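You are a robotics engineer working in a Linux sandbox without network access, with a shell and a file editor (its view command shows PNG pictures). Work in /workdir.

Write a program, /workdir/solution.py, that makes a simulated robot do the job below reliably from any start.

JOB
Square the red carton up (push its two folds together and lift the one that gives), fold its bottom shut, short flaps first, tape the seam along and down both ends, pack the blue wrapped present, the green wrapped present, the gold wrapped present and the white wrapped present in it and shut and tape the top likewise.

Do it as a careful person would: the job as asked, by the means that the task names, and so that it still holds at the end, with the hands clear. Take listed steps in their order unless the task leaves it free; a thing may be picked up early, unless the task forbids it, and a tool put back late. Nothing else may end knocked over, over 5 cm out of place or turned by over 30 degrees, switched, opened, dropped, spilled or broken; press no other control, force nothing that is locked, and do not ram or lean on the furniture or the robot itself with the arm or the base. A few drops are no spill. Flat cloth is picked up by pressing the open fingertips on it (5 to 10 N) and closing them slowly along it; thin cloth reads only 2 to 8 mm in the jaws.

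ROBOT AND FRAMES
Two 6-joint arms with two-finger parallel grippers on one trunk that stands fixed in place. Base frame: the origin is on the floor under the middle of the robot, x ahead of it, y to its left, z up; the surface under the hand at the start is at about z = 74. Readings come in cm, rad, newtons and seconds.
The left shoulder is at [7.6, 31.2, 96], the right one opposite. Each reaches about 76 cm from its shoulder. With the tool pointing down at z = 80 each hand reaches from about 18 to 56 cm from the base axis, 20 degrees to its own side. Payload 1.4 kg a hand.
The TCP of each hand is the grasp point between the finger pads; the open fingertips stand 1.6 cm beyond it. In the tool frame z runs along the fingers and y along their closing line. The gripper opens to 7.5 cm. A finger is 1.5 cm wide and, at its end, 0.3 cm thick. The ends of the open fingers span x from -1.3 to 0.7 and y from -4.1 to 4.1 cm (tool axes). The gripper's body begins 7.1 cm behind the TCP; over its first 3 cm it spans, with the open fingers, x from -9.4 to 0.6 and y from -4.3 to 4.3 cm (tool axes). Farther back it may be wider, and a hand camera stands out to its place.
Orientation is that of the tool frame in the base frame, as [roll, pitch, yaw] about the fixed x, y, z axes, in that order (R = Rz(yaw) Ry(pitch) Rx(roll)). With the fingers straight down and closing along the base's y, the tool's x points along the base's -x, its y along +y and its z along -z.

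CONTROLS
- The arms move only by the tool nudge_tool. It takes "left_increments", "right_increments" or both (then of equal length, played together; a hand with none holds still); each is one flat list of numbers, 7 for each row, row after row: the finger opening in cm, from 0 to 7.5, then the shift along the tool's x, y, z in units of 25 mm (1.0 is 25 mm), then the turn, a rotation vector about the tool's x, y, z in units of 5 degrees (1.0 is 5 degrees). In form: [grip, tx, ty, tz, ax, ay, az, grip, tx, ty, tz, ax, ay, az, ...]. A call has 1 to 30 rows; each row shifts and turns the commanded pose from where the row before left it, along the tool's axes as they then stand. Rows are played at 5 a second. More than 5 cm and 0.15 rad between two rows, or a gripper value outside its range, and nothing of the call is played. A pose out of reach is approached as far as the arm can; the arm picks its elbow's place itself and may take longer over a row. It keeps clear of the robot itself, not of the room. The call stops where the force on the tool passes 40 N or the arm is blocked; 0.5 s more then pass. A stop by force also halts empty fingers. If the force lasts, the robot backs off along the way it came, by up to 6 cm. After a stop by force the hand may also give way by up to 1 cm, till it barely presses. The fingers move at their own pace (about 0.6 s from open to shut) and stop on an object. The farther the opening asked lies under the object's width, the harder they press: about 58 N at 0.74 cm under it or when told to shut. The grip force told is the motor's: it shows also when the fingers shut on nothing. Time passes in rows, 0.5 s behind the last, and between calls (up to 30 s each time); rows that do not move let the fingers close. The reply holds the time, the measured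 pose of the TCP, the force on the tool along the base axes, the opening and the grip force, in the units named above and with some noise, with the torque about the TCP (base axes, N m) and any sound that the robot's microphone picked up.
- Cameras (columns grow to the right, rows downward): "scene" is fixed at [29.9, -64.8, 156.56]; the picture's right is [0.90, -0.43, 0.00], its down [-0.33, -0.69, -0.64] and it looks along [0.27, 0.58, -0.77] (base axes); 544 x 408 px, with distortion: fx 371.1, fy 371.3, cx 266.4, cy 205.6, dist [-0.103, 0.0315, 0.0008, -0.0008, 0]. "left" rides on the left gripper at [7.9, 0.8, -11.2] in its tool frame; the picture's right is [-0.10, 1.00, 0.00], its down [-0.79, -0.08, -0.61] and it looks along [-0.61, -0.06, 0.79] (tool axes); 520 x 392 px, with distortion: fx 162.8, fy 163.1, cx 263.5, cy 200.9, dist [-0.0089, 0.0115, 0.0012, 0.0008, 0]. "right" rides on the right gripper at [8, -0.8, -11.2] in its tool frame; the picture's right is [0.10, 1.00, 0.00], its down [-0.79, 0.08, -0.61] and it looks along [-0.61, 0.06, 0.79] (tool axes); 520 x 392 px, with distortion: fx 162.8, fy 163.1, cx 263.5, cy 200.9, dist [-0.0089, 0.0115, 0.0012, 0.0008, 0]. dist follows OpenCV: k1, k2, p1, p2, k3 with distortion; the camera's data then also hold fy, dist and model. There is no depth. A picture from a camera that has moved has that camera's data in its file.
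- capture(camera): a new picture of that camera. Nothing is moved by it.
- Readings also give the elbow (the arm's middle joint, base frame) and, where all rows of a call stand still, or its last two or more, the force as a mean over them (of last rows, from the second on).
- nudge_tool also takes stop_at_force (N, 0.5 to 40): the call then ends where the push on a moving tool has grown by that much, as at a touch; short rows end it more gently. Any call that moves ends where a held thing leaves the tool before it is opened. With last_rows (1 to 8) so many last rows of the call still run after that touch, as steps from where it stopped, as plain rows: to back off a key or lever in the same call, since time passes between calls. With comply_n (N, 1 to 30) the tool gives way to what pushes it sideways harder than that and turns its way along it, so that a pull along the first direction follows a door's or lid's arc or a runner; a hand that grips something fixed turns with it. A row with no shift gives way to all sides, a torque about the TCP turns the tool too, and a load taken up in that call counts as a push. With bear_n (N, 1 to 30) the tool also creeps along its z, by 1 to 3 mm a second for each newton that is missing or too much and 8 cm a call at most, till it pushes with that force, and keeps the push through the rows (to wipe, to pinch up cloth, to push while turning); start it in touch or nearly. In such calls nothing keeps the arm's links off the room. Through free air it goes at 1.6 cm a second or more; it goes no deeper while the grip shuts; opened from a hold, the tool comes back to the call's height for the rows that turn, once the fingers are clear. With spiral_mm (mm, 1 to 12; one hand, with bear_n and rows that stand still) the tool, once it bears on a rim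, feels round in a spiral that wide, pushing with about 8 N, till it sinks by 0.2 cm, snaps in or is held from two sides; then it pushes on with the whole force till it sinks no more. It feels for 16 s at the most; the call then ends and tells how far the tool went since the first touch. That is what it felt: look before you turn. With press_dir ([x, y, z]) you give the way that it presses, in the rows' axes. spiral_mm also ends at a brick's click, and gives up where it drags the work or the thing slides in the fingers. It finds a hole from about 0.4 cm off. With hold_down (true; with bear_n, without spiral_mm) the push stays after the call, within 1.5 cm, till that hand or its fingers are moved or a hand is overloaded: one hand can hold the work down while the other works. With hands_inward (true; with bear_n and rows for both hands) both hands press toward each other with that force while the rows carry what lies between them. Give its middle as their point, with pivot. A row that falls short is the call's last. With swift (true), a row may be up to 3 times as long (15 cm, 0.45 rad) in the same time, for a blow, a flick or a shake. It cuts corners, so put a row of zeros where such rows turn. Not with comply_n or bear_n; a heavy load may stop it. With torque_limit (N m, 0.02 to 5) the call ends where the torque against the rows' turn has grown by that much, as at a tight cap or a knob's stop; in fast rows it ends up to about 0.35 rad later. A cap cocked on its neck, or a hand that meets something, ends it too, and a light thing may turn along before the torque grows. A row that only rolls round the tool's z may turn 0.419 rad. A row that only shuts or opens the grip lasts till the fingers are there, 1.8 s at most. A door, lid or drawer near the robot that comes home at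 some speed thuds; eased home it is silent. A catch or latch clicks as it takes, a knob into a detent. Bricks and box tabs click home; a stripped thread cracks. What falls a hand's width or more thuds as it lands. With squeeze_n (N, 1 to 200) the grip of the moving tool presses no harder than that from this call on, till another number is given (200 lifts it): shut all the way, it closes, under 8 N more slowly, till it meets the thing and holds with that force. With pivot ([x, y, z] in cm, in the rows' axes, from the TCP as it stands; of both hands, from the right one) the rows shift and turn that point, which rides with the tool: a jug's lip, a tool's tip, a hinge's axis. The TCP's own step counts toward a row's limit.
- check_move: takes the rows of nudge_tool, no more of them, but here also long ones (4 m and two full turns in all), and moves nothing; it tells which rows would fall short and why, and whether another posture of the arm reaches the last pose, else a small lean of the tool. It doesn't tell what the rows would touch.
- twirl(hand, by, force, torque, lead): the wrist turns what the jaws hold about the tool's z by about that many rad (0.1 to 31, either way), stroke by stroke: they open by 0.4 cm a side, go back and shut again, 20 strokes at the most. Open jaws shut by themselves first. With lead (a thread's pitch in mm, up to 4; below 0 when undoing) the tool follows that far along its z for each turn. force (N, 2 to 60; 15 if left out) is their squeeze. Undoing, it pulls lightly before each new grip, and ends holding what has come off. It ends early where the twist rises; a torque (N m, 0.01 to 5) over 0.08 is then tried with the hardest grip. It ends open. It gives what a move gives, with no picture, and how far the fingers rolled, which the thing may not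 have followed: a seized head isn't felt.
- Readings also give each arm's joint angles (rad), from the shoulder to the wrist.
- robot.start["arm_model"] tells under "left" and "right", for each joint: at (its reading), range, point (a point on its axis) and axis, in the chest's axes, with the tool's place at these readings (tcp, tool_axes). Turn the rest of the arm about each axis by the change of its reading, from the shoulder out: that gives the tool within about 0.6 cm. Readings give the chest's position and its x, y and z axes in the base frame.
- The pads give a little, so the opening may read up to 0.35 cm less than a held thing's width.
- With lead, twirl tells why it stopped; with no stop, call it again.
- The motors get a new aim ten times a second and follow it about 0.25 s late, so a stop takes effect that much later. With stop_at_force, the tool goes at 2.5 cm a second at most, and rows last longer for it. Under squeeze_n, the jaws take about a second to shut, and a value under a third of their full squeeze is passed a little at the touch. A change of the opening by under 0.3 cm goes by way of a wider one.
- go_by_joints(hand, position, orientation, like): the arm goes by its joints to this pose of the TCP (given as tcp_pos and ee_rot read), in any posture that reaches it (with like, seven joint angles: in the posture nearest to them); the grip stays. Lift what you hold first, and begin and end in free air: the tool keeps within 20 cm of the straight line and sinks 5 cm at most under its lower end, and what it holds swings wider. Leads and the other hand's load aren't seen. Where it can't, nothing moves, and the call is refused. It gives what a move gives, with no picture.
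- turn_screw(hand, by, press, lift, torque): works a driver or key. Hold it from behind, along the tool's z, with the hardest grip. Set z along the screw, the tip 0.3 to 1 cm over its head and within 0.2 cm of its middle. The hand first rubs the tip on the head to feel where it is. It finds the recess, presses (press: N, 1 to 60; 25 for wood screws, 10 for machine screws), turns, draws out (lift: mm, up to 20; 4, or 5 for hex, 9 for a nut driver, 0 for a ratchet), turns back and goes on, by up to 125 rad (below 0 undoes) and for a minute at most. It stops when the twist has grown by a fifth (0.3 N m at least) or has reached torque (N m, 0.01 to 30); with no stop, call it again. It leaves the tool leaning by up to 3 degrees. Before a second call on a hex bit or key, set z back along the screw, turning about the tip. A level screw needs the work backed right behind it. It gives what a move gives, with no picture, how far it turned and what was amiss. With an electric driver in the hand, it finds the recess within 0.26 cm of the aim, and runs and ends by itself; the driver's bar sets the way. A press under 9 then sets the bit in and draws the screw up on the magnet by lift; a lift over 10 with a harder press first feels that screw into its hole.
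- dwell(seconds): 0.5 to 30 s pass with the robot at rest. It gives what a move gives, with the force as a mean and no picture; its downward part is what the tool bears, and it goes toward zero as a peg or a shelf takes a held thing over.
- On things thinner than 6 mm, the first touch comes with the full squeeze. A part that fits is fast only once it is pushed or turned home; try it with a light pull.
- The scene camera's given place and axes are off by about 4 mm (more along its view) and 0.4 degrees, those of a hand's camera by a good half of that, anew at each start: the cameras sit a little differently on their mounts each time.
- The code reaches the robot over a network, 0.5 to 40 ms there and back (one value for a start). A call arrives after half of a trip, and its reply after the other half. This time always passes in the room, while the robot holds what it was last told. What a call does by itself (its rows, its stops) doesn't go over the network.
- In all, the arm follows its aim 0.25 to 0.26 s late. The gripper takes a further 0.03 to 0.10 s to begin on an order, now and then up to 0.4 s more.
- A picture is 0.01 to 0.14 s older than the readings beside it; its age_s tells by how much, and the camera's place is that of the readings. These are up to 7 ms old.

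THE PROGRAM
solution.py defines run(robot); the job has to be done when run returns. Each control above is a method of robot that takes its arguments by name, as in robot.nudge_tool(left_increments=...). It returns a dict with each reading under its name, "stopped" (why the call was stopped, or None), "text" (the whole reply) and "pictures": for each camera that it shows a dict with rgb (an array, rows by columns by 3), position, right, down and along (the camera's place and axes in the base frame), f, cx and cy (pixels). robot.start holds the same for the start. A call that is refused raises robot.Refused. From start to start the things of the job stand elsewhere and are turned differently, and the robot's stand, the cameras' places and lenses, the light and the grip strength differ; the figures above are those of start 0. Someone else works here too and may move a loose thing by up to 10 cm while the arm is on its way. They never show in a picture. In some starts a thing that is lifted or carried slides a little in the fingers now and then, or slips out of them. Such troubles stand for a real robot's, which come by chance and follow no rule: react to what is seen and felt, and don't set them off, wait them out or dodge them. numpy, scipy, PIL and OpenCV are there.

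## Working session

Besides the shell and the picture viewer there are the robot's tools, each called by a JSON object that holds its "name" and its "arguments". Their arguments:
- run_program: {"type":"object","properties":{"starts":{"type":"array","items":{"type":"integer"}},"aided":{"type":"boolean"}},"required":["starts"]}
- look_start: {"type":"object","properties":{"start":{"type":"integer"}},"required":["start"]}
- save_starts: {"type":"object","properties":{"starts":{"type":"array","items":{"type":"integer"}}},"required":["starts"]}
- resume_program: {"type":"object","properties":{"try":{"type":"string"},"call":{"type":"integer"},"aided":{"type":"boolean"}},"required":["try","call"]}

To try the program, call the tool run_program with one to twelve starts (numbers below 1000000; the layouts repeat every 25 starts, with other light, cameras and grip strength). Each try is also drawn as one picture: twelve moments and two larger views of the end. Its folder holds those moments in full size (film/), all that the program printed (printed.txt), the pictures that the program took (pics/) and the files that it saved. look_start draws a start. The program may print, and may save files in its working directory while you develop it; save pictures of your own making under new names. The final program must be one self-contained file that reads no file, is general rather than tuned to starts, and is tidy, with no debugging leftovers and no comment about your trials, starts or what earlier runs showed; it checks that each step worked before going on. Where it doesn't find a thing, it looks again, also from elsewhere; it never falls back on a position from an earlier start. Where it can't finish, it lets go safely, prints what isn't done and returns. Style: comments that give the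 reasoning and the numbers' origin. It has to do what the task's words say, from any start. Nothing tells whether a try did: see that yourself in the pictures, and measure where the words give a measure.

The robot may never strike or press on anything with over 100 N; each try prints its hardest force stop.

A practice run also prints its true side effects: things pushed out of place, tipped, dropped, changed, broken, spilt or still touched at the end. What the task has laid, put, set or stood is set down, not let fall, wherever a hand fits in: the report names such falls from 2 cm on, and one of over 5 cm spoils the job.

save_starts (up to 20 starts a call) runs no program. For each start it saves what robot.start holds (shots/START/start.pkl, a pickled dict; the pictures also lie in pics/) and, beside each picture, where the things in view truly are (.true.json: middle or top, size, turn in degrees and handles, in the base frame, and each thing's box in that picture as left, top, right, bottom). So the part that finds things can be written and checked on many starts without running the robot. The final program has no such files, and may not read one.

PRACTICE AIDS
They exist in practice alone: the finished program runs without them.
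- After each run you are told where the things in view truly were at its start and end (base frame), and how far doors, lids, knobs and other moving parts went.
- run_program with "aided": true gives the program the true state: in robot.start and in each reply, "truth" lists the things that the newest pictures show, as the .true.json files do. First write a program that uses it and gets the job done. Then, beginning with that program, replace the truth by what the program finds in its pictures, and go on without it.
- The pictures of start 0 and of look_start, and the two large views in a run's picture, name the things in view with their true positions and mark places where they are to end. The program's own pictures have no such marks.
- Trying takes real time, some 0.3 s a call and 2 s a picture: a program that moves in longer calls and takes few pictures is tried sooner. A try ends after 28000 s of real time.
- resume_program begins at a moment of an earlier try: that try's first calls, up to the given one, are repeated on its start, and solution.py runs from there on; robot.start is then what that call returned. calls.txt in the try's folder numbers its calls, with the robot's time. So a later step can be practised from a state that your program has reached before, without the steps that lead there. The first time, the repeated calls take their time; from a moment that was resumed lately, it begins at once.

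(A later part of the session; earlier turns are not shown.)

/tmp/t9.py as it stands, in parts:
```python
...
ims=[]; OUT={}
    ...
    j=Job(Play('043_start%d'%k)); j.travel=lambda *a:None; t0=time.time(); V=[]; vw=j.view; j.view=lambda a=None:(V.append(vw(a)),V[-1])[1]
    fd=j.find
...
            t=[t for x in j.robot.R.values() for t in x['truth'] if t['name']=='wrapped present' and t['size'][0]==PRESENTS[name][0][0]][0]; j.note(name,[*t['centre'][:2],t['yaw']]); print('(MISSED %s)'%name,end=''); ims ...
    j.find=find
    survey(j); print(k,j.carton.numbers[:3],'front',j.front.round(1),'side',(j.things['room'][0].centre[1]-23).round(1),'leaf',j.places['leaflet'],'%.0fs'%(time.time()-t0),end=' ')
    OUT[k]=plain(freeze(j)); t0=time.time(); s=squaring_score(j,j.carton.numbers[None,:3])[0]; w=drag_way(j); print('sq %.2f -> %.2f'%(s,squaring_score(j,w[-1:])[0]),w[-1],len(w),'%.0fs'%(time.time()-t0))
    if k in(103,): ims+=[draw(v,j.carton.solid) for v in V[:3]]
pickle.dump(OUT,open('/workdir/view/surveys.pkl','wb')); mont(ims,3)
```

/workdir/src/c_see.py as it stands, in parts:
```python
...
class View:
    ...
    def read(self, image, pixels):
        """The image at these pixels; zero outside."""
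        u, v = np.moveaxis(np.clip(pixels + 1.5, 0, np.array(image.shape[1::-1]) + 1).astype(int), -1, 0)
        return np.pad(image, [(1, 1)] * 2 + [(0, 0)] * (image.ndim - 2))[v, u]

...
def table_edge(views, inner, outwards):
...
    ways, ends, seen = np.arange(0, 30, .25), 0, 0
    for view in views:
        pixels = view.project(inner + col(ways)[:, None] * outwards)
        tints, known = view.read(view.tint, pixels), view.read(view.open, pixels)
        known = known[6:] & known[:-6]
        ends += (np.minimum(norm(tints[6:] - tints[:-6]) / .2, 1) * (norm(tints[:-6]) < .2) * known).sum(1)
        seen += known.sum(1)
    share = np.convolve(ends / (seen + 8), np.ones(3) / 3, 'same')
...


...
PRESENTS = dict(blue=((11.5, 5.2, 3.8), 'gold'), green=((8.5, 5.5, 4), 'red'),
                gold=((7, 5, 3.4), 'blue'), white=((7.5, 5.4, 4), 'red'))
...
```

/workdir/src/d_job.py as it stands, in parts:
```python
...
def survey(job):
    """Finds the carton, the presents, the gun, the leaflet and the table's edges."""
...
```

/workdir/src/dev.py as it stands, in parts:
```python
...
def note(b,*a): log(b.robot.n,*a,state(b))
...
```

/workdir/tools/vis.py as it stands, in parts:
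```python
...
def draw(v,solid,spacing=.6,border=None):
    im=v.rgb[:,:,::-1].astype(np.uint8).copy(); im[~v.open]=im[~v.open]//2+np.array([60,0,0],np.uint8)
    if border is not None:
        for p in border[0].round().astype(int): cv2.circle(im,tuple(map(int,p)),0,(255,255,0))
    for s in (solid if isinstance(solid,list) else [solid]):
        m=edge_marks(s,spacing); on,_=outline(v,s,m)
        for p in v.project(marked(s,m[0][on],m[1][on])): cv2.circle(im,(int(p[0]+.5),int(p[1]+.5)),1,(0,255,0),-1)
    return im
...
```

```bash
cd /workdir; python3 - <<'E'
s=open('src/c_see.py').read()
a='''    return ways[3 + share.argmax()] if share.max() > .3 else 0
'''
b='''    first = np.argmax(share > .7 * share.max())
    return ways[3 + first + share[first:first + 6].argmax()] if share.max() > .3 else 0
'''
assert a in s
s=s.replace(a,b).replace("to the best straight end of its colour","to the first clear, straight end of its colour")
open('src/c_see.py','w').write(s)
s=open('/tmp/t9.py').read()
s=s.replace("    survey(j); print(","""    fd=j.find
    def find(name,views,near=None):
        if fd(name,views): return True
        if len(views)>2:
            t=[t for x in j.robot.R.values() for t in x['truth'] if t['name']=='wrapped present' and t['size'][0]==PRESENTS[name][0][0]][0]; j.note(name,[*t['centre'][:2],t['yaw']]); print('(MISSED %s)'%name,end=''); ims.extend(draw(v,[]) for v in views[:2]); return True
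    j.find=find
    survey(j); print(""").replace("    if k in(100,103)","    if k in(103,)")
open('/tmp/t9.py','w').write(s)
E
python3 /tmp/t9.py
```

```text
100 [ 50.68 -18.81 -75.78] front 29.9 side 29.2 leaf [ 79.   -18.15   2.  ] 7s sq -1.07 -> 0.91 [ 44.68 -18.81 -93.78] 5 5s
101 [ 51.33 -30.85 -78.33] front 25.3 side 24.4 leaf [ 70.57 -17.87  -5.15] 7s sq -3.68 -> 0.87 [ 39.33 -24.85 -84.33] 9 4s
102 [ 40.84 -29.33 -90.81] front 25.0 side 18.9 leaf [ 64.   -16.97 -12.  ] 7s sq 0.34 -> 0.54 [ 42.34 -27.83 -96.81] 2 3s
103 [ 50.78 -35.09 -69.97] front 15.6 side 13.5 leaf [ 69.07 -35.57   8.1 ] 7s sq -7.18 -> 0.43 [ 44.78 -29.09 -99.97] 7 4s
(MISSED green)104 [ 45.65 -18.6  -72.2 ] front 25.4 side 29.2 leaf [ 72.5  -17.28  16.75] 7s sq -0.57 -> 0.85 [ 45.65 -18.6  -96.2 ] 5 3s
105 [ 52.87 -26.38  13.02] front 29.3 side 14.3 leaf [ 77.42 -36.35  -0.5 ] 6s sq -16.83 -> 0.51 [ 39.37 -24.88 -76.98] 17 3s
106 [ 49.71 -20.52 -90.02] front 29.8 side 24.5 leaf [ 79.07 -23.27   1.95] 5s sq -0.79 -> 0.91 [ 40.71 -25.02 -90.02] 7 3s
107 [ 34.3  -25.96 -93.5 ] front 20.2 side 23.8 leaf [ 58.5  -20.12  -2.5 ] 5s sq 0.49 -> 0.91 [ 35.8  -24.46 -99.5 ] 2 3s
108 [  46.01  -25.74 -124.26] front 25.2 side 24.1 leaf [ 70.92 -15.73  -9.65] 5s sq -3.56 -> 0.71 [  47.51  -24.24 -100.26] 6 3s
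109 [ 48.67  -9.64 -49.49] front 25.1 side 33.6 leaf [ 48.97 -55.03  46.3 ] 6s sq -4.82 -> 0.71 [  36.67  -12.64 -103.49] 11 3s
110 [ 49.24 -18.09 -87.42] front 34.1 side 29.3 leaf [ 83.5  -17.57   0.5 ] 7s sq 0.54 -> 0.91 [ 46.24 -18.09 -87.42] 3 3s
111 [ 43.32 -21.96 -86.57] front 29.8 side 24.1 leaf [ 74.72 -15.07   8.65] 5s sq 0.36 -> 0.91 [ 43.32 -23.46 -92.57] 2 3sTraceback (most recent call last):
  File "/tmp/t9.py", line 21, in <module>
    pickle.dump(OUT,open('/workdir/view/surveys.pkl','wb')); mont(ims,3)
    ~~~~~~~~~~~^^^^^^^^^^^^^^^^^^^^^^^^^^^^^^^^^^^^^^^^^^^^
_pickle.PicklingError: Can't pickle <function <lambda> at 0x7f4aa25613a0>: attribute lookup <lambda> on __main__ failed
```

View /workdir/view/a.jpg

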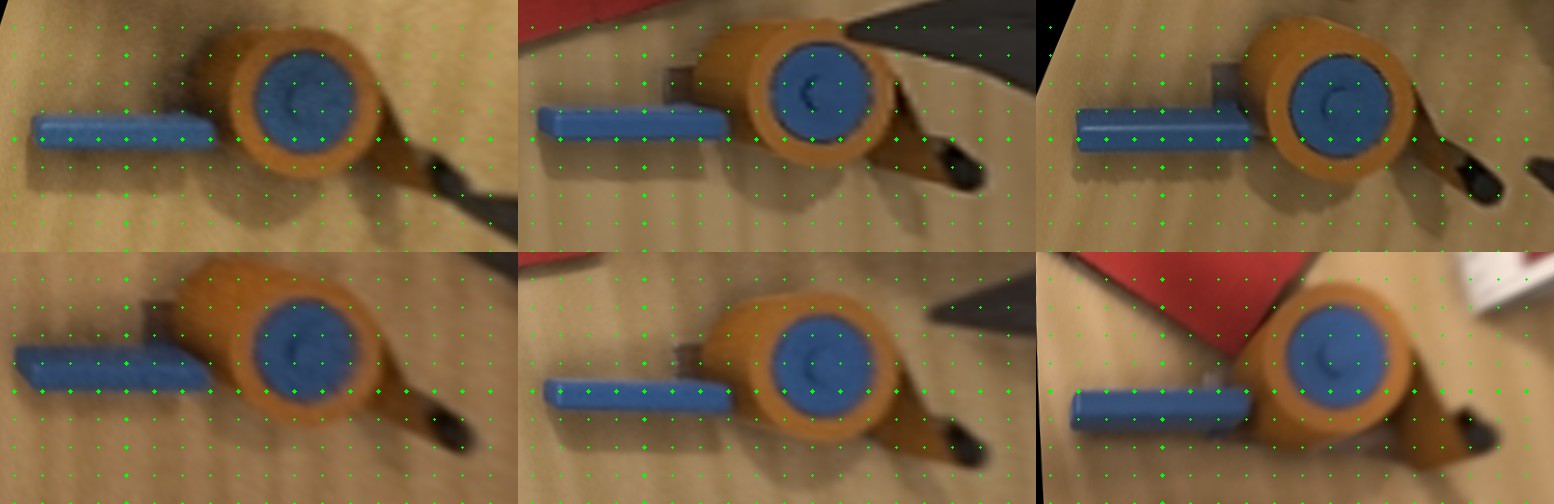

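```bash
cd /workdir; ls; wc -l src/*.py tools/* old/*; cat src/a_geom.py src/b_arm.py
```

```text
old
pics
runs
shots
solution.py
src
start0
tools
view
   96 src/a_geom.py
  290 src/b_arm.py
  317 src/c_see.py
  182 src/d_job.py
   78 src/dev.py
  243 src/e_square.py
    3 src/exp.py
   26 tools/cam.py
   33 tools/dry.py
    4 tools/last.sh
   19 tools/lay.py
    1 tools/mk.sh
   12 tools/mont.py
    4 tools/off.py
   12 tools/rec.py
   17 tools/sheet.py
   23 tools/vis.py
  162 old/base0.py
    7 old/e1.py
   91 old/exp_tape.py
   63 old/flaps.py
   40 old/shut.py
   34 old/sq.py
   30 old/turn.py
 1787 total
import itertools
from collections import namedtuple

import cv2
import numpy as np
from scipy.ndimage import generate_binary_structure, map_coordinates, minimum_filter
from scipy.spatial import cKDTree
from scipy.spatial.transform import Rotation

# Lengths are in cm, forces in N, angles in degrees unless they are joint angles.
X, Y, Z = np.eye(3)
O = np.zeros(3)


class Trouble(Exception):
    """A step did not work."""


# ---------------------------------------------------------------- geometry
# The helpers take arrays of angles too, so that many poses are judged at once.

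def col(v):
    return np.asarray(v, float)[..., None]


def norm(v):
    return np.linalg.norm(v, axis=-1)


def unit(v):
    return np.asarray(v, float) / col(norm(v))


def cos(a):
    return np.cos(np.radians(a))


def sin(a):
    return np.sin(np.radians(a))


def az(a):
    """Level unit vector at this azimuth."""
    return X * col(cos(a)) + Y * col(sin(a))


def azimuth(v):
    return np.degrees(np.arctan2(v[..., 1], v[..., 0]))


def wrap(a, period=360):
    return (a + period / 2) % period - period / 2


def mix(a, b, t):
    return a + (b - a) * np.clip(t, 0, 1)


def rot(axis, angle):
    v = np.asarray(axis) * col(np.radians(angle))
    return Rotation.from_rotvec(v.reshape(-1, 3)).as_matrix().reshape(v.shape + (3,))


def rotvec(R):
    return Rotation.from_matrix(R).as_rotvec(degrees=True)


def frame(z, x):
    """Tool axes with the fingers along z and the flat side turned towards x."""
    z, x = np.broadcast_arrays(unit(z), x)
    x = unit(x - z * col((x * z).sum(-1)))
    return np.stack([x, np.cross(z, x), z], -1)


def aim(heading, dip, roll=0):
    """Tool axes: fingers towards heading and dipping, flat side and camera below."""
    f, c, s = az(heading), col(cos(dip)), col(sin(dip))
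    z, x = f * c - Z * s, -f * s - Z * c
    return frame(z, x * col(cos(roll)) + np.cross(z, x) * col(sin(roll)))


def grid(*axes):
    return np.array(list(itertools.product(*axes)), float)


class Box:
    def __init__(self, centre, axes, size):
        self.centre, self.axes, self.half = np.array(centre, float), axes, np.array(size, float) / 2

    def distance(self, points):
        """Negative inside."""
        d = abs((points - self.centre) @ self.axes) - self.half
        return norm(np.maximum(d, 0)) + np.minimum(d.max(-1), 0)

    def corners(self):
        return self.centre + grid(*[(-1, 1)] * 3) * self.half @ self.axes.T


# ---------------------------------------------------------------- the arms
# Link lengths and joint ranges are those of the robot's arm model.
BASE_X, BASE_Y, BASE_Z, SHOULDER, UPPER, FORE, CRANK, WRIST = 6, 30, 96, 2, 26.4, 24.5, 6, 7.4
TCP = np.array([4.4, 0, 16.63])          # from the wrist's centre, in tool axes
RANGE = np.array([[-2.58, 3.02], [-1.54, 2.06], [.03, 3.05], [-1.536, 1.536], [.035, 3.107], [-2.06, 2.06]])
STIFFNESS = np.array([80, 80, 80, 10, 10, 10]) * 100.0   # N cm/rad, from the give under load
FRICTION = np.array([60, 60, 60, 7, 7, 7.0])             # N cm
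TIP = np.array([0, 0, 1.6])
CAMERA = np.array([8, 0, -11.2])
OPEN = 7.5

# Where the tool's working point shall be, the tool's axes, the opening, and the force to exert there.
Aim = namedtuple('Aim', 'x R grip force', defaults=(None, None, None, O))


def inverse(side, p, R):
    """Joint angles for a TCP pose, and how far (rad) they are from their limits."""
    x, z = R[..., 0], R[..., 2]
    w = p - R @ TCP - [BASE_X, side * BASE_Y, BASE_Z]
    psi = azimuth(w)
    out, left = az(psi), az(psi + 90)
    yaw = np.arcsin(np.clip((z * left).sum(-1), -1, 1))
    dip = np.arctan2(-z[..., 2], (z * out).sum(-1))
    under = -col(np.sin(dip)) * out - col(np.cos(dip)) * Z
    roll = np.arctan2((np.cross(under, x) * z).sum(-1), (under * x).sum(-1))
    a, h = (w * out).sum(-1) - SHOULDER - WRIST * np.cos(dip), w[..., 2] + WRIST * np.sin(dip)
    span, fore = np.hypot(a, h), np.hypot(FORE, CRANK)
    bend = np.arccos(np.clip((span ** 2 - UPPER ** 2 - fore ** 2) / (2 * UPPER * fore), -1, 1))
    lean = np.arctan2(a, h) - np.arctan2(fore * np.sin(bend), UPPER + fore * np.cos(bend))
    elbow = bend + np.arctan2(CRANK, FORE)
    q = np.stack([-side * np.radians(psi), lean, elbow, dip - lean - elbow + np.pi / 2,
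                  np.pi / 2 + side * yaw, -side * roll], -1)
    margin = np.minimum(q - RANGE[:, 0], RANGE[:, 1] - q).min(-1)
    return q, np.minimum(margin, (UPPER + fore - span) / 10)


def forward(side, q):
    """TCP, tool axes, and a point on each joint's axis with that axis."""
    q = np.degrees(np.moveaxis(q, -1, 0))
    out, left = az(-side * q[0]), az(90 - side * q[0])

    def leaning(a):
        return out * col(sin(a)) + Z * col(cos(a))

    base = 0 * out + [BASE_X, side * BASE_Y, BASE_Z]
    shoulder = base + SHOULDER * out
    elbow = shoulder + UPPER * leaning(q[1])
    pitch = elbow + FORE * leaning(q[1] + q[2]) + CRANK * leaning(q[1] + q[2] - 90)
    ahead, over = leaning(q[1:4].sum(0)), leaning(q[1:4].sum(0) - 90)
    wrist = pitch + WRIST * ahead
    z = ahead * col(sin(q[4])) - side * left * col(cos(q[4]))
    R = frame(z, -over * col(cos(q[5])) + side * np.cross(z, over) * col(sin(q[5])))
    return (wrist + R @ TCP, R, np.stack([base, shoulder, elbow, pitch, wrist, wrist], -2),
            np.stack([0 * z - side * Z, left, left, left, side * over, -side * z], -2))


def hand_balls(gap):
    """The gripper as balls (x, y, z, radius) in tool axes."""
    h = gap / 2
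    finger = [(.1, h + .15, 1.1, .55), (-.3, h + .4, -.6, 1), (-.6, h + 1, -3.6, 1.3), (-3.2, h + 1, -3.6, 1.3),
              (-6.5, h + 1.1, -6, 1.4), (-1, 2.7, -8.4, 1.8), (-7.8, 2.7, -8.4, 1.8)]
    body = [(-4.4, 0, -10, 3.6), (-4.4, 0, -13.5, 3.6), (-4.4, 0, -17, 4), (3.5, 0, -12, 1.2), (8.6, 0, -11.8, 2)]
    return np.array([(x, s * y, z, r) for x, y, z, r in finger for s in (1, -1)] + body)


class Arm:
    def __init__(self, bot, name, side):
        self.bot, self.name, self.side = bot, name, side
        self.at = TIP                     # the working point, in tool axes
        self.load = (0, O)                # weight carried and its place, in tool axes
        self.held = np.zeros((0, 4))      # what is carried, as balls in tool axes
        self.grip = min(OPEN, self.gap())
        # How far the hand truly is from its reading. The slant turns along with the arm's base joint.
        self.offset, self.slant = O, O
        self.rest()

    def gap(self):
        return self.bot.state[self.name + '_finger_gap']

    def reading(self):
        state = self.bot.state
        return (np.array(state[self.name + '_tcp_pos'], float),
                Rotation.from_euler('xyz', state[self.name + '_ee_rot']).as_matrix())

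    def bearing(self, p):
        return azimuth(p - [BASE_X, self.side * BASE_Y, 0])

    def true(self, p, R):
        return p + self.offset, rot(rot(Z, self.bearing(p)) @ self.slant, 1) @ R

    def as_read(self, p, R):
        return p - self.offset, rot(rot(Z, self.bearing(p)) @ self.slant, -1) @ R

    def pose(self):
        return self.true(*self.reading())

    def correct(self, error):
        """Takes on the error that a picture has shown. The hand stays where it is."""
        aimed = self.as_read(self.p, self.R)
        self.offset, self.slant = error[:3], rot(Z, -self.bearing(self.p)) @ error[3:]
        self.p, self.R = self.true(*aimed)

    def rest(self):
        """At the start and after a stop the command is the measured pose."""
        self.command, self.force = self.reading(), O
        self.p, self.R = self.pose()

    def point(self):
        p, R = self.pose()
        return p + R @ self.at

    def aimed(self):
        return self.p + self.R @ self.at

    def joints(self):
        return inverse(self.side, self.p, self.R)[0]

    def levers(self, q, at):
        p, R, points, axes = forward(self.side, q)
        return np.cross(axes, p + R @ at - points)

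    def weight_torque(self, q):
        return self.levers(q, self.load[1]) @ Z * self.load[0]

    def pushing(self):
        """The force that the working point exerts, from how far the soft joints lag (good to 1 N)."""
        q = inverse(self.side, *self.reading())[0]
        torque = (inverse(self.side, *self.command)[0] - q) * STIFFNESS - self.weight_torque(q)
        return np.linalg.lstsq(self.levers(q, self.at) / col(FRICTION), torque / FRICTION, rcond=None)[0]

    def balls(self, q, gap):
        """Centres and radii of balls that cover the arm, the hand and what it holds."""
        p, R, points, axes = forward(self.side, q)
        hand = np.vstack([hand_balls(gap), self.held])
        shoulder, elbow, pitch, wrist = (points[..., i, :] for i in (1, 2, 3, 4))
        over = self.side * axes[..., 4, :]
        crank = 4.5 * unit(np.cross(pitch - elbow, axes[..., 2, :]))
        links = [(wrist + 5.8 * over, 4), (pitch, 4.6), (elbow, 5.5), (mix(shoulder, elbow, .6), 4.5)]
        links += [(mix(elbow + crank, pitch, t), 4) for t in (.1, .33, .55, .78)]
        centres = np.concatenate([p[..., None, :] + hand[:, :3] @ np.swapaxes(R, -1, -2),
                                  np.stack([c for c, _ in links], -2)], -2)
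        return centres, np.r_[hand[:, 3], [r for _, r in links]]

    def row(self, p, R, grip, force):
        """One row. The joints are springs, so the command leads the aim by what force and load bend them."""
        q, margin = inverse(self.side, *self.as_read(p, R))
        if margin < -.15:
            raise Trouble('the %s hand cannot reach %s' % (self.name, p.round()))
        lead = (self.levers(q, self.at) @ force + self.weight_torque(q)) / STIFFNESS
        p1, R1 = forward(self.side, np.clip(q + lead, RANGE[:, 0] + .01, RANGE[:, 1] - .01))[:2]
        p0, R0 = self.command
        shift, turn = R0.T @ (p1 - p0), rotvec(R0.T @ R1)
        allowed = 1 / max(1, norm(shift) / 4.9, norm(turn) / 8.5)
        shift, turn = shift * allowed, turn * allowed
        self.command = p0 + R0 @ shift, R0 @ rot(turn, 1)
        self.p, self.R, self.grip, self.force = p, R, grip, force
        return [float(v) for v in (grip, *shift / 2.5, *turn / 5)]

    def move(self, x=None, R=None, grip=None, force=O, step=3., **options):
        return self.bot.move({self: [Aim(x, R, grip, force)]}, step, **options)

    def shift(self, by, **options):
        return self.move(self.aimed() + by, **options)


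class Bot:
    """Both arms, and the things that they have to keep clear of."""

    def __init__(self, robot):
        self.robot, self.state = robot, robot.start
        self.left, self.right = Arm(self, 'left', 1), Arm(self, 'right', -1)
        self.table = 74.
        self.things = {}
        self.random = np.random.default_rng(0)

    def other(self, arm):
        return self.right if arm is self.left else self.left

    def play(self, steps, **options):
        """Plays (TCP, axes, opening, force) steps. Tells whether they ran to their end."""
        for k in range(0, len(next(iter(steps.values()))), 30):
            rows = {arm.name + '_increments': [v for step in own[k:k + 30] for v in arm.row(*step)]
                    for arm, own in steps.items()}
            self.state = self.robot.nudge_tool(**rows, **options)
            if self.state['stopped'] or 'out of reach' in self.state['text']:
                self.left.rest()
                self.right.rest()
                return False
        return True

    def move(self, aims, step=3., **options):
        """Straight lines through the aims, with the hands in time; step is the way per row."""
        steps = {arm: [(arm.p, arm.R, arm.grip, arm.force)] for arm in aims}
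        for leg in zip(*aims.values()):
            ends, count = [], 1
            for arm, goal in zip(aims, leg):
                p0, R0, grip0, force0 = steps[arm][-1]
                x0 = p0 + R0 @ arm.at
                x, R, grip, force = (old if new is None else new
                                     for old, new in zip((x0, R0, grip0, force0), Aim(*goal)))
                turn = rotvec(R0.T @ R)
                count = max(count, norm(x - x0) / step, norm(x - R @ arm.at - p0) / step,
                            norm(turn) / min(7, 3.5 * step), norm(force - force0) / (2.5 * step))
                ends.append((arm, x0, x, R0, turn, grip, force0, force))
            for t in np.linspace(0, 1, int(np.ceil(count)) + 1)[1:]:
                for arm, x0, x, R0, turn, grip, force0, force in ends:
                    R = R0 @ rot(turn, t)
                    steps[arm].append((mix(x0, x, t) - R @ arm.at, R, grip, mix(force0, force, t)))
        return self.play({arm: own[1:] for arm, own in steps.items()}, **options)

    def boxes(self, ignore=()):
        return [box for name, boxes in self.things.items() if name not in ignore for box in boxes]

    def clearance(self, arm, q, gap, ignore=()):
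        """The least distance of the arm from the table, the things and the other arm."""
        centres, radii = arm.balls(q, gap)
        free = centres[..., 2] - self.table
        for box in self.boxes(ignore):
            free = np.minimum(free, box.distance(centres))
        if 'arm' not in ignore:
            other = self.other(arm)
            for centre, radius in zip(*other.balls(other.joints(), other.grip)):
                free = np.minimum(free, norm(centres - centre) - radius)
        return (free - radii).min(-1)

    def route(self, arm, goal, gap):
        """Joint angles of a free way: the straight one, else the shortest by way of one or two other postures."""
        start = arm.joints()
        ends = self.clearance(arm, np.array([start, goal]), gap)
        t = np.linspace(0, 1, 17)[:, None]

        def slack(a, b):
            # 3 cm cover the lag of the moving arm; close to its ends the way may be as tight as they are.
            q = a[..., None, :] + (b - a)[..., None, :] * t
            wanted = np.minimum(ends[0] - .3 + 6 * norm(q - start), ends[1] - .3 + 6 * norm(q - goal))
            return (self.clearance(arm, q, gap) - np.minimum(3, wanted)).min(-1)

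        if slack(start, goal) >= 0:
            return [start, goal]
        for spread in (.25, .45, .7):
            via = mix(start, goal, self.random.random((400, 1))) + self.random.normal(0, spread, (400, 6))
            via = via[((via > RANGE[:, 0] + [0, 0, .5, .1, .1, .1]) & (via < RANGE[:, 1] - [0, 0, .5, .1, .1, .1])).all(1)]
            via = via[self.clearance(arm, via, gap) > 3]
            first, last = via[slack(start, via) >= 0], via[slack(via, goal) >= 0]
            pairs = [(a, b) for a in first for b in last]
            pairs.sort(key=lambda ab: norm(ab[0] - start) + 1.2 * norm(ab[1] - ab[0]) + norm(goal - ab[1]))
            for a, b in pairs[:60]:
                if slack(a, b) >= 0:
                    return [start, a, b, goal]
        raise Trouble('no free way for the %s hand' % arm.name)

    def travel(self, arm, x, R, grip=None):
        """Takes the working point to x through free air."""
        grip = arm.grip if grip is None else grip
        goal = inverse(arm.side, x - R @ arm.at, R)[0]
        if inverse(arm.side, *arm.as_read(x - R @ arm.at, R))[1] < -.03:
            raise Trouble('the %s hand cannot reach %s' % (arm.name, np.round(x)))
        for _ in range(2):
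            way = self.route(arm, goal, max(grip, arm.gap()))
            steps = []
            for a, b in zip(way, way[1:]):
                p, R = forward(arm.side, mix(a, b, col(np.linspace(0, 1, 11))))[:2]
                count = 10 * max(norm(np.diff(p, axis=0)).max() / 3.8, abs(b - a)[3:].sum() / 1.6,
                                 norm(rotvec(R[1:] @ np.swapaxes(R[:-1], 1, 2))).max() / 7.3)
                steps += [(*forward(arm.side, mix(a, b, t))[:2], grip, O)
                          for t in np.linspace(0, 1, int(count) + 2)[1:]]
            if self.play({arm: steps}):
                return
        raise Trouble('the %s hand was stopped on its way' % arm.name)

    def rate(self, arm, poses, gap, ignore=(), room=2.):
        """Rates many ways at once: 1 where all poses keep 0.25 rad from the joints' limits and this room, 0 at none."""
        score = 1.
        for x, R, *_ in poses:
            p, R = np.broadcast_arrays(col(x - R @ arm.at), R)
            score = np.minimum(score, inverse(arm.side, *arm.as_read(p[..., 0], R))[1] / .25)
            alive = score > -.5
            q = inverse(arm.side, p[alive, :, 0], R[alive])[0]
            score[alive] = np.minimum(score[alive], self.clearance(arm, q, gap, ignore) / room)
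        return score

    def choose(self, arm, options, poses, gap, ignore=(), cost=0, room=2.):
        """The best of the options. poses(*option) lists points and axes; it is first called with all at once."""
        score = self.rate(arm, poses(*options.T), gap, ignore, room)
        best = np.argmax(score - cost)
        if score[best] < -.3:
            raise Trouble('no room or reach for the %s hand' % arm.name)
        return options[best]
```

```bash
cd /workdir; cat src/c_see.py
```

```text
# ---------------------------------------------------------------- seeing

# Tints against the table (see View), and how far from each a pixel still counts for it.
COLOURS = dict(table=(0, 0, -.03, .2), red=(.85, .2, 0, .55), blue=(-.25, .85, -.15, .6), green=(-.7, .1, -.1, .5),
               gold=(-.05, -.28, .06, .27), white=(-.17, .3, .1, .25), steel=(-.6, .8, -.1, .45), orange=(.22, -.4, -.05, .32))


class View:
    """A picture without its lens distortion, and the camera that took it."""

    def __init__(self, picture, pivot=None):
        self.arm = None
        self.focal = np.array([picture['f'], picture.get('fy', picture['f'])])
        self.middle = np.array([picture['cx'], picture['cy']])
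        K = np.array([[self.focal[0], 0, self.middle[0]], [0, self.focal[1], self.middle[1]], [0, 0, 1]])
        dist = np.array(picture.get('dist', np.zeros(5)), float)
        rgb = np.ascontiguousarray(picture['rgb'])
        self.rgb = cv2.undistort(rgb, K, dist).astype(np.float32)
        self.open = cv2.undistort(np.full(rgb.shape[:2], 255, np.uint8), K, dist) == 255
        self.place = np.array(picture['position'], float)
        self.axes = np.column_stack([picture[k] for k in ('right', 'down', 'along')])
        # A hand's camera is off its reading by a shift and a turn about the TCP, the fixed one by much less.
        self.pivot = self.place if pivot is None else pivot
        self.doubt = np.repeat([.4, .4] if pivot is None else [.5, 3.], 3)
        self.error = np.zeros(6)
        # Colours as log ratios to green, which shade does not change.
        logs = np.log(cv2.GaussianBlur(self.rgb, (0, 0), .7) + 2)
        self.red, self.blue, self.light = logs[..., 0] - logs[..., 1], logs[..., 2] - logs[..., 1], np.exp(logs.max(-1))
        # The bright wood of the table is the reference against colour cast and exposure.
        colour = np.stack([self.red, self.blue, .3 * logs.max(-1)], -1)
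        wood = colour[self.open & (abs(self.red - .25) < .15) & (abs(self.blue + .45) < .15) & (self.light > 100)]
        self.tint = colour - (np.median(wood, 0) if len(wood) > 2000 else [.25, -.45, 1.52])

    def camera(self, error=None):
        error = self.error if error is None else error
        turn = rot(error[3:], 1)
        return self.pivot + error[:3] + turn @ (self.place - self.pivot), turn @ self.axes

    def project(self, points, error=None):
        place, axes = self.camera(error)
        local = (points - place) @ axes
        return self.middle + self.focal * local[..., :2] / np.maximum(local[..., 2:], 1e-3)

    def rays(self, pixels):
        flat = (pixels - self.middle) / self.focal
        return np.concatenate([flat, np.ones_like(flat[..., :1])], -1) @ self.camera()[1].T

    def on_level(self, pixels, z):
        place, rays = self.camera()[0], self.rays(pixels)
        return place + rays * (z - place[2]) / np.minimum(rays[..., 2:], -1e-3)

    def read(self, image, pixels):
        """The image at these pixels; zero outside."""
        u, v = np.moveaxis(np.clip(pixels + 1.5, 0, np.array(image.shape[1::-1]) + 1).astype(int), -1, 0)
        return np.pad(image, [(1, 1)] * 2 + [(0, 0)] * (image.ndim - 2))[v, u]

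    def cover(self, centres, radii):
        """Leaves out what these balls may hide."""
        place = self.camera()[0]
        small = np.moveaxis(np.mgrid[:self.open.shape[0]:4, :self.open.shape[1]:4][::-1], 0, -1) + 1.5
        way = norm(centres - place)
        hidden = (unit(self.rays(small)) @ (centres - place).T > np.sqrt(np.maximum(way ** 2 - radii ** 2, 0))).any(-1)
        self.open &= ~np.kron(hidden, np.ones((4, 4), bool))[:self.open.shape[0], :self.open.shape[1]]

    def hide(self, points, by=2):
        """Leaves out the convex hull of these points."""
        place, axes = self.camera()
        if ((points - place) @ axes[:, 2]).min() > .5:
            hull = cv2.convexHull(self.project(points).round().astype(np.int32))
            self.open &= ~grow(cv2.fillConvexPoly(np.zeros(self.open.shape, np.uint8), hull, 1), by)

    def likeness(self, name):
        """From 1 at this colour down to -1 well away from it; 0 where the view is not open."""
        *colour, radius = COLOURS[name]
        return np.clip(2 - 2 * norm(self.tint - colour) / radius, -1, 1) * self.open

    def carton_mask(self):
        """Red, without ribbons and the small pictures on the leaflet."""
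        _, labels, stats, _ = cv2.connectedComponentsWithStats(grow(shrink(self.red > .8, 1), 1).astype(np.uint8))
        areas = np.r_[0, stats[1:, cv2.CC_STAT_AREA]]
        return (areas > .12 * areas.max())[labels]

    def border(self, mask):
        """Points on the border of a mask, set onto the steepest change of colour, with their outward normals."""
        v, u = np.nonzero(mask & ~shrink(mask, 1) & shrink(self.open, 3))
        soft = cv2.GaussianBlur(mask.astype(np.float32), (0, 0), 1.8)
        normals = -unit(np.stack([np.gradient(soft, axis=a)[v, u] for a in (1, 0)], -1) + 1e-9)
        steps = np.arange(-2, 4.1, .5)
        line = np.stack([u, v], -1)[:, None] + normals[:, None] * col(steps)
        colours = np.stack([map_coordinates(self.rgb[..., c], line.T[::-1], order=1, mode='nearest').T for c in range(3)], -1)
        change = norm(np.diff(colours, axis=1)) ** 3 + 1e-9
        return line[:, 0] + normals * col(change @ (steps[:-1] + 2.25) / change.sum(1)), normals


def shrink(mask, by):
    return cv2.erode(mask.astype(np.uint8), np.ones((2 * by + 1,) * 2), borderValue=0) > 0


def grow(mask, by):
    return cv2.dilate(mask.astype(np.uint8), np.ones((2 * by + 1,) * 2)) > 0


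def hits(solid, origin, rays):
    """Which rays meet a solid: boxes given as centres, axes and half sizes."""
    centres, axes, half = solid
    start, way = np.einsum('bi,bij->bj', origin - centres, axes), np.einsum('ni,bij->nbj', rays, axes) + 1e-12
    near, far = (-start - np.sign(way) * half) / way, (-start + np.sign(way) * half) / way
    return (np.maximum(near.max(-1), 0) < far.min(-1)).any(-1)


def edge_marks(solid, spacing):
    """Marks along the boxes' edges: which box, where in it (-1 to 1), and along which of its axes."""
    marks = []
    for box, half in enumerate(solid[2]):
        for axis in np.nonzero(half > .5)[0]:
            count = int(2 * half[axis] / spacing) + 1
            marks += [(box, *np.roll([(2 * k + 1) / count - 1, a, b], axis), axis)
                      for k in range(count) for a in (-1, 1) for b in (-1, 1)]
    marks = np.array(marks)
    return marks[:, 0].astype(int), marks[:, 1:4], marks[:, 4].astype(int)


def marked(solid, box, where):
    return solid[0][box] + np.einsum('nij,nj->ni', solid[1][box], where * solid[2][box])


def outline(view, solid, marks):
    """The marks that lie on the solid's outline in open parts of the picture, with their outward normals."""
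    box, where, axis = marks
    points, place = marked(solid, box, where), view.camera()[0]
    pixels = view.project(points)
    seen = np.nonzero(view.read(view.open, pixels))[0]
    along = view.project(points + .05 * solid[1][box, :, axis])[seen] - pixels[seen]
    normals = unit(along[:, ::-1] * [1, -1] + 1e-12)
    sides = [hits(solid, place, view.rays(pixels[seen] + s * normals)) for s in (-.4, .4)]
    edge = sides[0] != sides[1]
    return seen[edge], (normals * col(2. * sides[0] - 1))[edge]


def fit(shape, guess, doubt, views, borders, spacing=1.2, reach=14):
    """Fits the outline of shape(numbers), and the cameras' errors, to borders in the pictures.

    Returns the numbers and, for each view, the share of the outline that has found a border.
    """
    guess, doubt = np.array(guess, float), np.array(doubt, float)
    free = np.nonzero(doubt)[0]
    numbers, marks = guess.copy(), edge_marks(shape(guess), spacing)
    spread = np.concatenate([doubt[free]] + [view.doubt for view in views])
    before = np.concatenate([guess[free]] + [view.error for view in views])
    # A border that runs across the outline counts as 40 pixels away.
    trees = [cKDTree(np.c_[points, 28 * normals]) for points, normals in borders]
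    for scale in np.r_[np.geomspace(reach, 1.5, 9), 1.5, 1.5]:
        solid = shape(numbers)
        varied = [shape(numbers + .02 * np.eye(len(guess))[k]) for k in free]
        now = np.concatenate([numbers[free]] + [view.error for view in views])
        rows, misses, shares = [np.diag(1 / spread)], [(before - now) / spread], []
        for k, (view, (points, _), tree) in enumerate(zip(views, borders, trees)):
            on, normals = outline(view, solid, marks)
            shares.append((0, len(on)))
            if len(on) == 0 or len(points) == 0:
                continue
            box, where = marks[0][on], marks[1][on]
            spots = marked(solid, box, where)
            pixels = view.project(spots)
            gap = points[tree.query(np.c_[pixels, 28 * normals])[1]] - pixels
            moved = np.tile(pixels, (len(now), 1, 1))
            for j, other in enumerate(varied):
                moved[j] = view.project(marked(other, box, where))
            for j in range(6):
                moved[len(free) + 6 * k + j] = view.project(spots, view.error + .02 * np.eye(6)[j])
            # Neighbouring marks err alike, so each counts as good to only three times the scale.
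            weight = 1 / (1 + (norm(gap) / (1.5 * scale)) ** 2) / (2 * scale ** .5)
            rows.append(((moved - pixels) * normals).sum(-1).T / .02 * col(weight))
            misses.append((gap * normals).sum(-1) * weight)
            shares[-1] = (norm(gap) < 2.5).sum(), len(on)
        step = np.linalg.lstsq(np.vstack(rows), np.concatenate(misses), rcond=None)[0]
        numbers[free] += step[:len(free)]
        for view, change in zip(views, step[len(free):].reshape(-1, 6)):
            view.error = view.error + change
    return numbers, np.array(shares)


def patch(middle, first, second, colour, spacing=.7):
    """Marks (place, normal, colour, area) on a rectangle with these half sides; it faces first x second."""
    counts = [int(2 * norm(side) / spacing) + 1 for side in (first, second)]
    spots = grid(*[(2 * np.arange(n) + 1) / n - 1 for n in counts]) @ [first, second] + middle
    facing = np.cross(first, second)
    return [(*spot, *unit(facing), list(COLOURS).index(colour), 4 * norm(facing) / len(spots)) for spot in spots]


def locate(views, marks, poses, table):
    """The pose (x, y, yaw) on the table, near one of those given, at which coloured marks suit the pictures best."""
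    marks = np.random.default_rng(0).permutation(np.array(marks))
    used, colour = np.unique(marks[:, 6].astype(int), return_inverse=True)
    sharp = [np.stack([view.likeness(list(COLOURS)[k]) for k in used], -1).astype(np.float32) for view in views]
    soft = [cv2.GaussianBlur(likeness, (0, 0), 1.2).reshape(likeness.shape) for likeness in sharp]

    def scores(poses, maps, some=slice(None)):
        turns, total = np.swapaxes(rot(Z, poses[:, 2]), 1, 2), 0
        points = marks[some, :3] @ turns + np.c_[poses[:, :2], np.full(len(poses), table)][:, None]
        for view, likeness in zip(views, maps):
            # A mark counts by the area that it shows to the camera.
            shown = np.maximum(((marks[some, 3:6] @ turns) * unit(view.camera()[0] - points)).sum(-1), 0) * marks[some, 7]
            found = np.take_along_axis(view.read(likeness, view.project(points)), colour[some][None, :, None], -1)
            total += (shown * found[..., 0]).sum(-1) / (shown.sum(-1) + 1e-9)
        return total / len(views)

    poses = poses[np.argsort(-scores(poses, soft, slice(48)))[:600]]
    for step, keep in ((.5, 12), (.3, 6), (.15, 3), (.08, 1)):
        best = poses[np.argsort(-scores(poses, soft))[:keep]]
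        poses = (best[:, None] + step * grid(*[(-1, 0, 1)] * 2, (-10, -5, 0, 5, 10))).reshape(-1, 3)
    final = scores(poses, sharp)
    return poses[final.argmax()], final.max()


def table_edge(views, inner, outwards):
    """How far the table goes on from a row of points on it: to the first clear, straight end of its colour, else 0."""
    ways, ends, seen = np.arange(0, 30, .25), 0, 0
    for view in views:
        pixels = view.project(inner + col(ways)[:, None] * outwards)
        tints, known = view.read(view.tint, pixels), view.read(view.open, pixels)
        known = known[6:] & known[:-6]
        ends += (np.minimum(norm(tints[6:] - tints[:-6]) / .2, 1) * (norm(tints[:-6]) < .2) * known).sum(1)
        seen += known.sum(1)
    share = np.convolve(ends / (seen + 8), np.ones(3) / 3, 'same')
    first = np.argmax(share > .7 * share.max())
    return ways[3 + first + share[first:first + 6].argmax()] if share.max() > .3 else 0


# ---------------------------------------------------------------- the things
# Size, wrapping and ribbon, in the order in which the job names them.
PRESENTS = dict(blue=((11.5, 5.2, 3.8), 'gold'), green=((8.5, 5.5, 4), 'red'),
                gold=((7, 5, 3.4), 'blue'), white=((7.5, 5.4, 4), 'red'))
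RIBBON = .9
LEAFLET = np.array([19.3, 42, 26.5])     # it stands like a tent, with its ridge over the middle
# The gun from the middle of its handle: x towards the roller, y towards the roll, z across.
ROLL, ROLLER, GUN_HALF = np.array([12.4, 2.45, 0]), np.array([23.4, -3.3, 0]), 2.9
HANDLE, HUB = np.array([6, 1.05, 1.0]), 3.65


def present_marks(name):
    size, ribbon = PRESENTS[name]
    a, b, c = np.diag(size) / 2
    marks = []
    # The ribbon crosses on the top and runs down the middle of each side. It is thin, so it counts double.
    for middle, u, v in ((2 * c, a, b), (c + a, b, c), (c - a, -b, c), (c + b, -a, c), (c - b, a, c)):
        du, dv = unit(u) * RIBBON / 2, unit(v) * RIBBON / 2 * (v is b)
        marks += 2 * (patch(middle, du, v, ribbon, 1) + (patch(middle, u, dv, ribbon, 1) if v is b else []))
        for i, j in grid((-1, 1), (-1, 1)):
            marks += patch(middle + i * (u + du) / 2 + j * (v + dv) / 2, (u - du) / 2, (v - dv) / 2, name, .9)
    return marks


def gun_marks():
    top = 2 * GUN_HALF * Z
    return (patch(Z * (GUN_HALF + HANDLE[2]) + X, X * HANDLE[0], Y * HANDLE[1], 'steel', 1) * 2
            + patch(ROLL + top, 2.6 * X, 2.6 * Y, 'steel', 1)
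            + [m for a in range(0, 360, 20) for m in patch(ROLL + top + 4.6 * az(a), .6 * X, .6 * Y, 'orange', 2)])


def leaflet_marks():
    """The white margin along its lower edge, and table before and beside that."""
    up, half = unit(LEAFLET * [.5, 0, 1]), LEAFLET[1] / 2 * Y
    return (patch(.7 * up, .6 * up, half, 'white', 1) * 2 + patch(-.9 * X, .8 * X, half, 'table', 1)
            + [m for s in (1, -1) for m in patch(s * (half + 1.5 * Y) + .5 * X, .5 * X, 1.5 * Y, 'table', 1) * 4])


# ---------------------------------------------------------------- the carton
# Inner half length and width, half heights of the long and the short walls, flap and board, as on the carton.
LONG, SHORT, WALLS, FLAP, BOARD = 11., 8., (5.05, 4.7), 8., .35
STANDING, ON_LONG_WALL, ON_SHORT_WALL = np.eye(3), rot(X, 90), rot(Y, 90)


def carton_solid(numbers, stance, table):
    """The twelve boards. numbers: x, y, yaw, the angle between the walls, four upper and four lower flaps.

    The walls and flaps go round from the long one at -y by way of the short one at +x.
    """
    corners = col([-1, 1, 1, -1]) * LONG * X + col([-1, -1, 1, 1]) * SHORT * az(numbers[3])
    along = unit(np.roll(corners, -1, 0) - corners)
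    out, length, height = np.cross(along, Z), np.tile([LONG, SHORT], 2), np.tile(WALLS, 2)
    middle = corners + along * col(length) + out * BOARD / 2
    centres, ups = [middle], [np.tile(Z, (4, 1))]
    for end, angles in ((Z, numbers[4:8]), (-Z, numbers[8:12])):
        ups.append(end * col(cos(angles)) - out * col(sin(angles)))
        centres.append(middle + end * col(height) + ups[-1] * FLAP / 2)
    ups, along = np.vstack(ups), np.tile(along, (3, 1))
    turn = rot(Z, numbers[2]) @ stance
    centres, axes = np.vstack(centres) @ turn.T, turn @ np.stack([along, np.cross(ups, along), ups], -1)
    half = np.c_[np.r_[length, length - .25, length - .25], [BOARD / 2] * 12, np.r_[height, [FLAP / 2] * 8]]
    lowest = (centres[:, 2] - (abs(axes[:, 2]) * half).sum(-1)).min()
    return centres + [numbers[0], numbers[1], table - lowest], axes, half


class Carton:
    def __init__(self, numbers, stance, table):
        self.numbers, self.stance, self.table = np.array(numbers, float), stance, table
        self.solid = carton_solid(self.numbers, stance, table)
        self.centre, self.yaw, self.rack = self.solid[0][:4].mean(0), self.numbers[2], self.numbers[3]
        self.upper, self.axes = self.numbers[4:8], rot(Z, self.yaw) @ stance
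        self.rim = self.centre + WALLS[0] * Z

    def changed(self, pose=None, rack=None, upper=None, lower=None, stance=None):
        numbers = self.numbers.copy()
        for where, new in ((slice(0, 3), pose), (3, rack), (slice(4, 8), upper), (slice(8, 12), lower)):
            if new is not None:
                numbers[where] = new
        return Carton(numbers, self.stance if stance is None else stance, self.table)

    def boards(self):
        return [Box(centre, axes, 2 * half) for centre, axes, half in zip(*self.solid)]

    def bounds(self):
        corners = (np.vstack([board.corners() for board in self.boards()]) - self.centre) @ self.axes
        return Box(self.centre + self.axes @ (corners.min(0) + corners.max(0)) / 2, self.axes, np.ptp(corners, axis=0))
```

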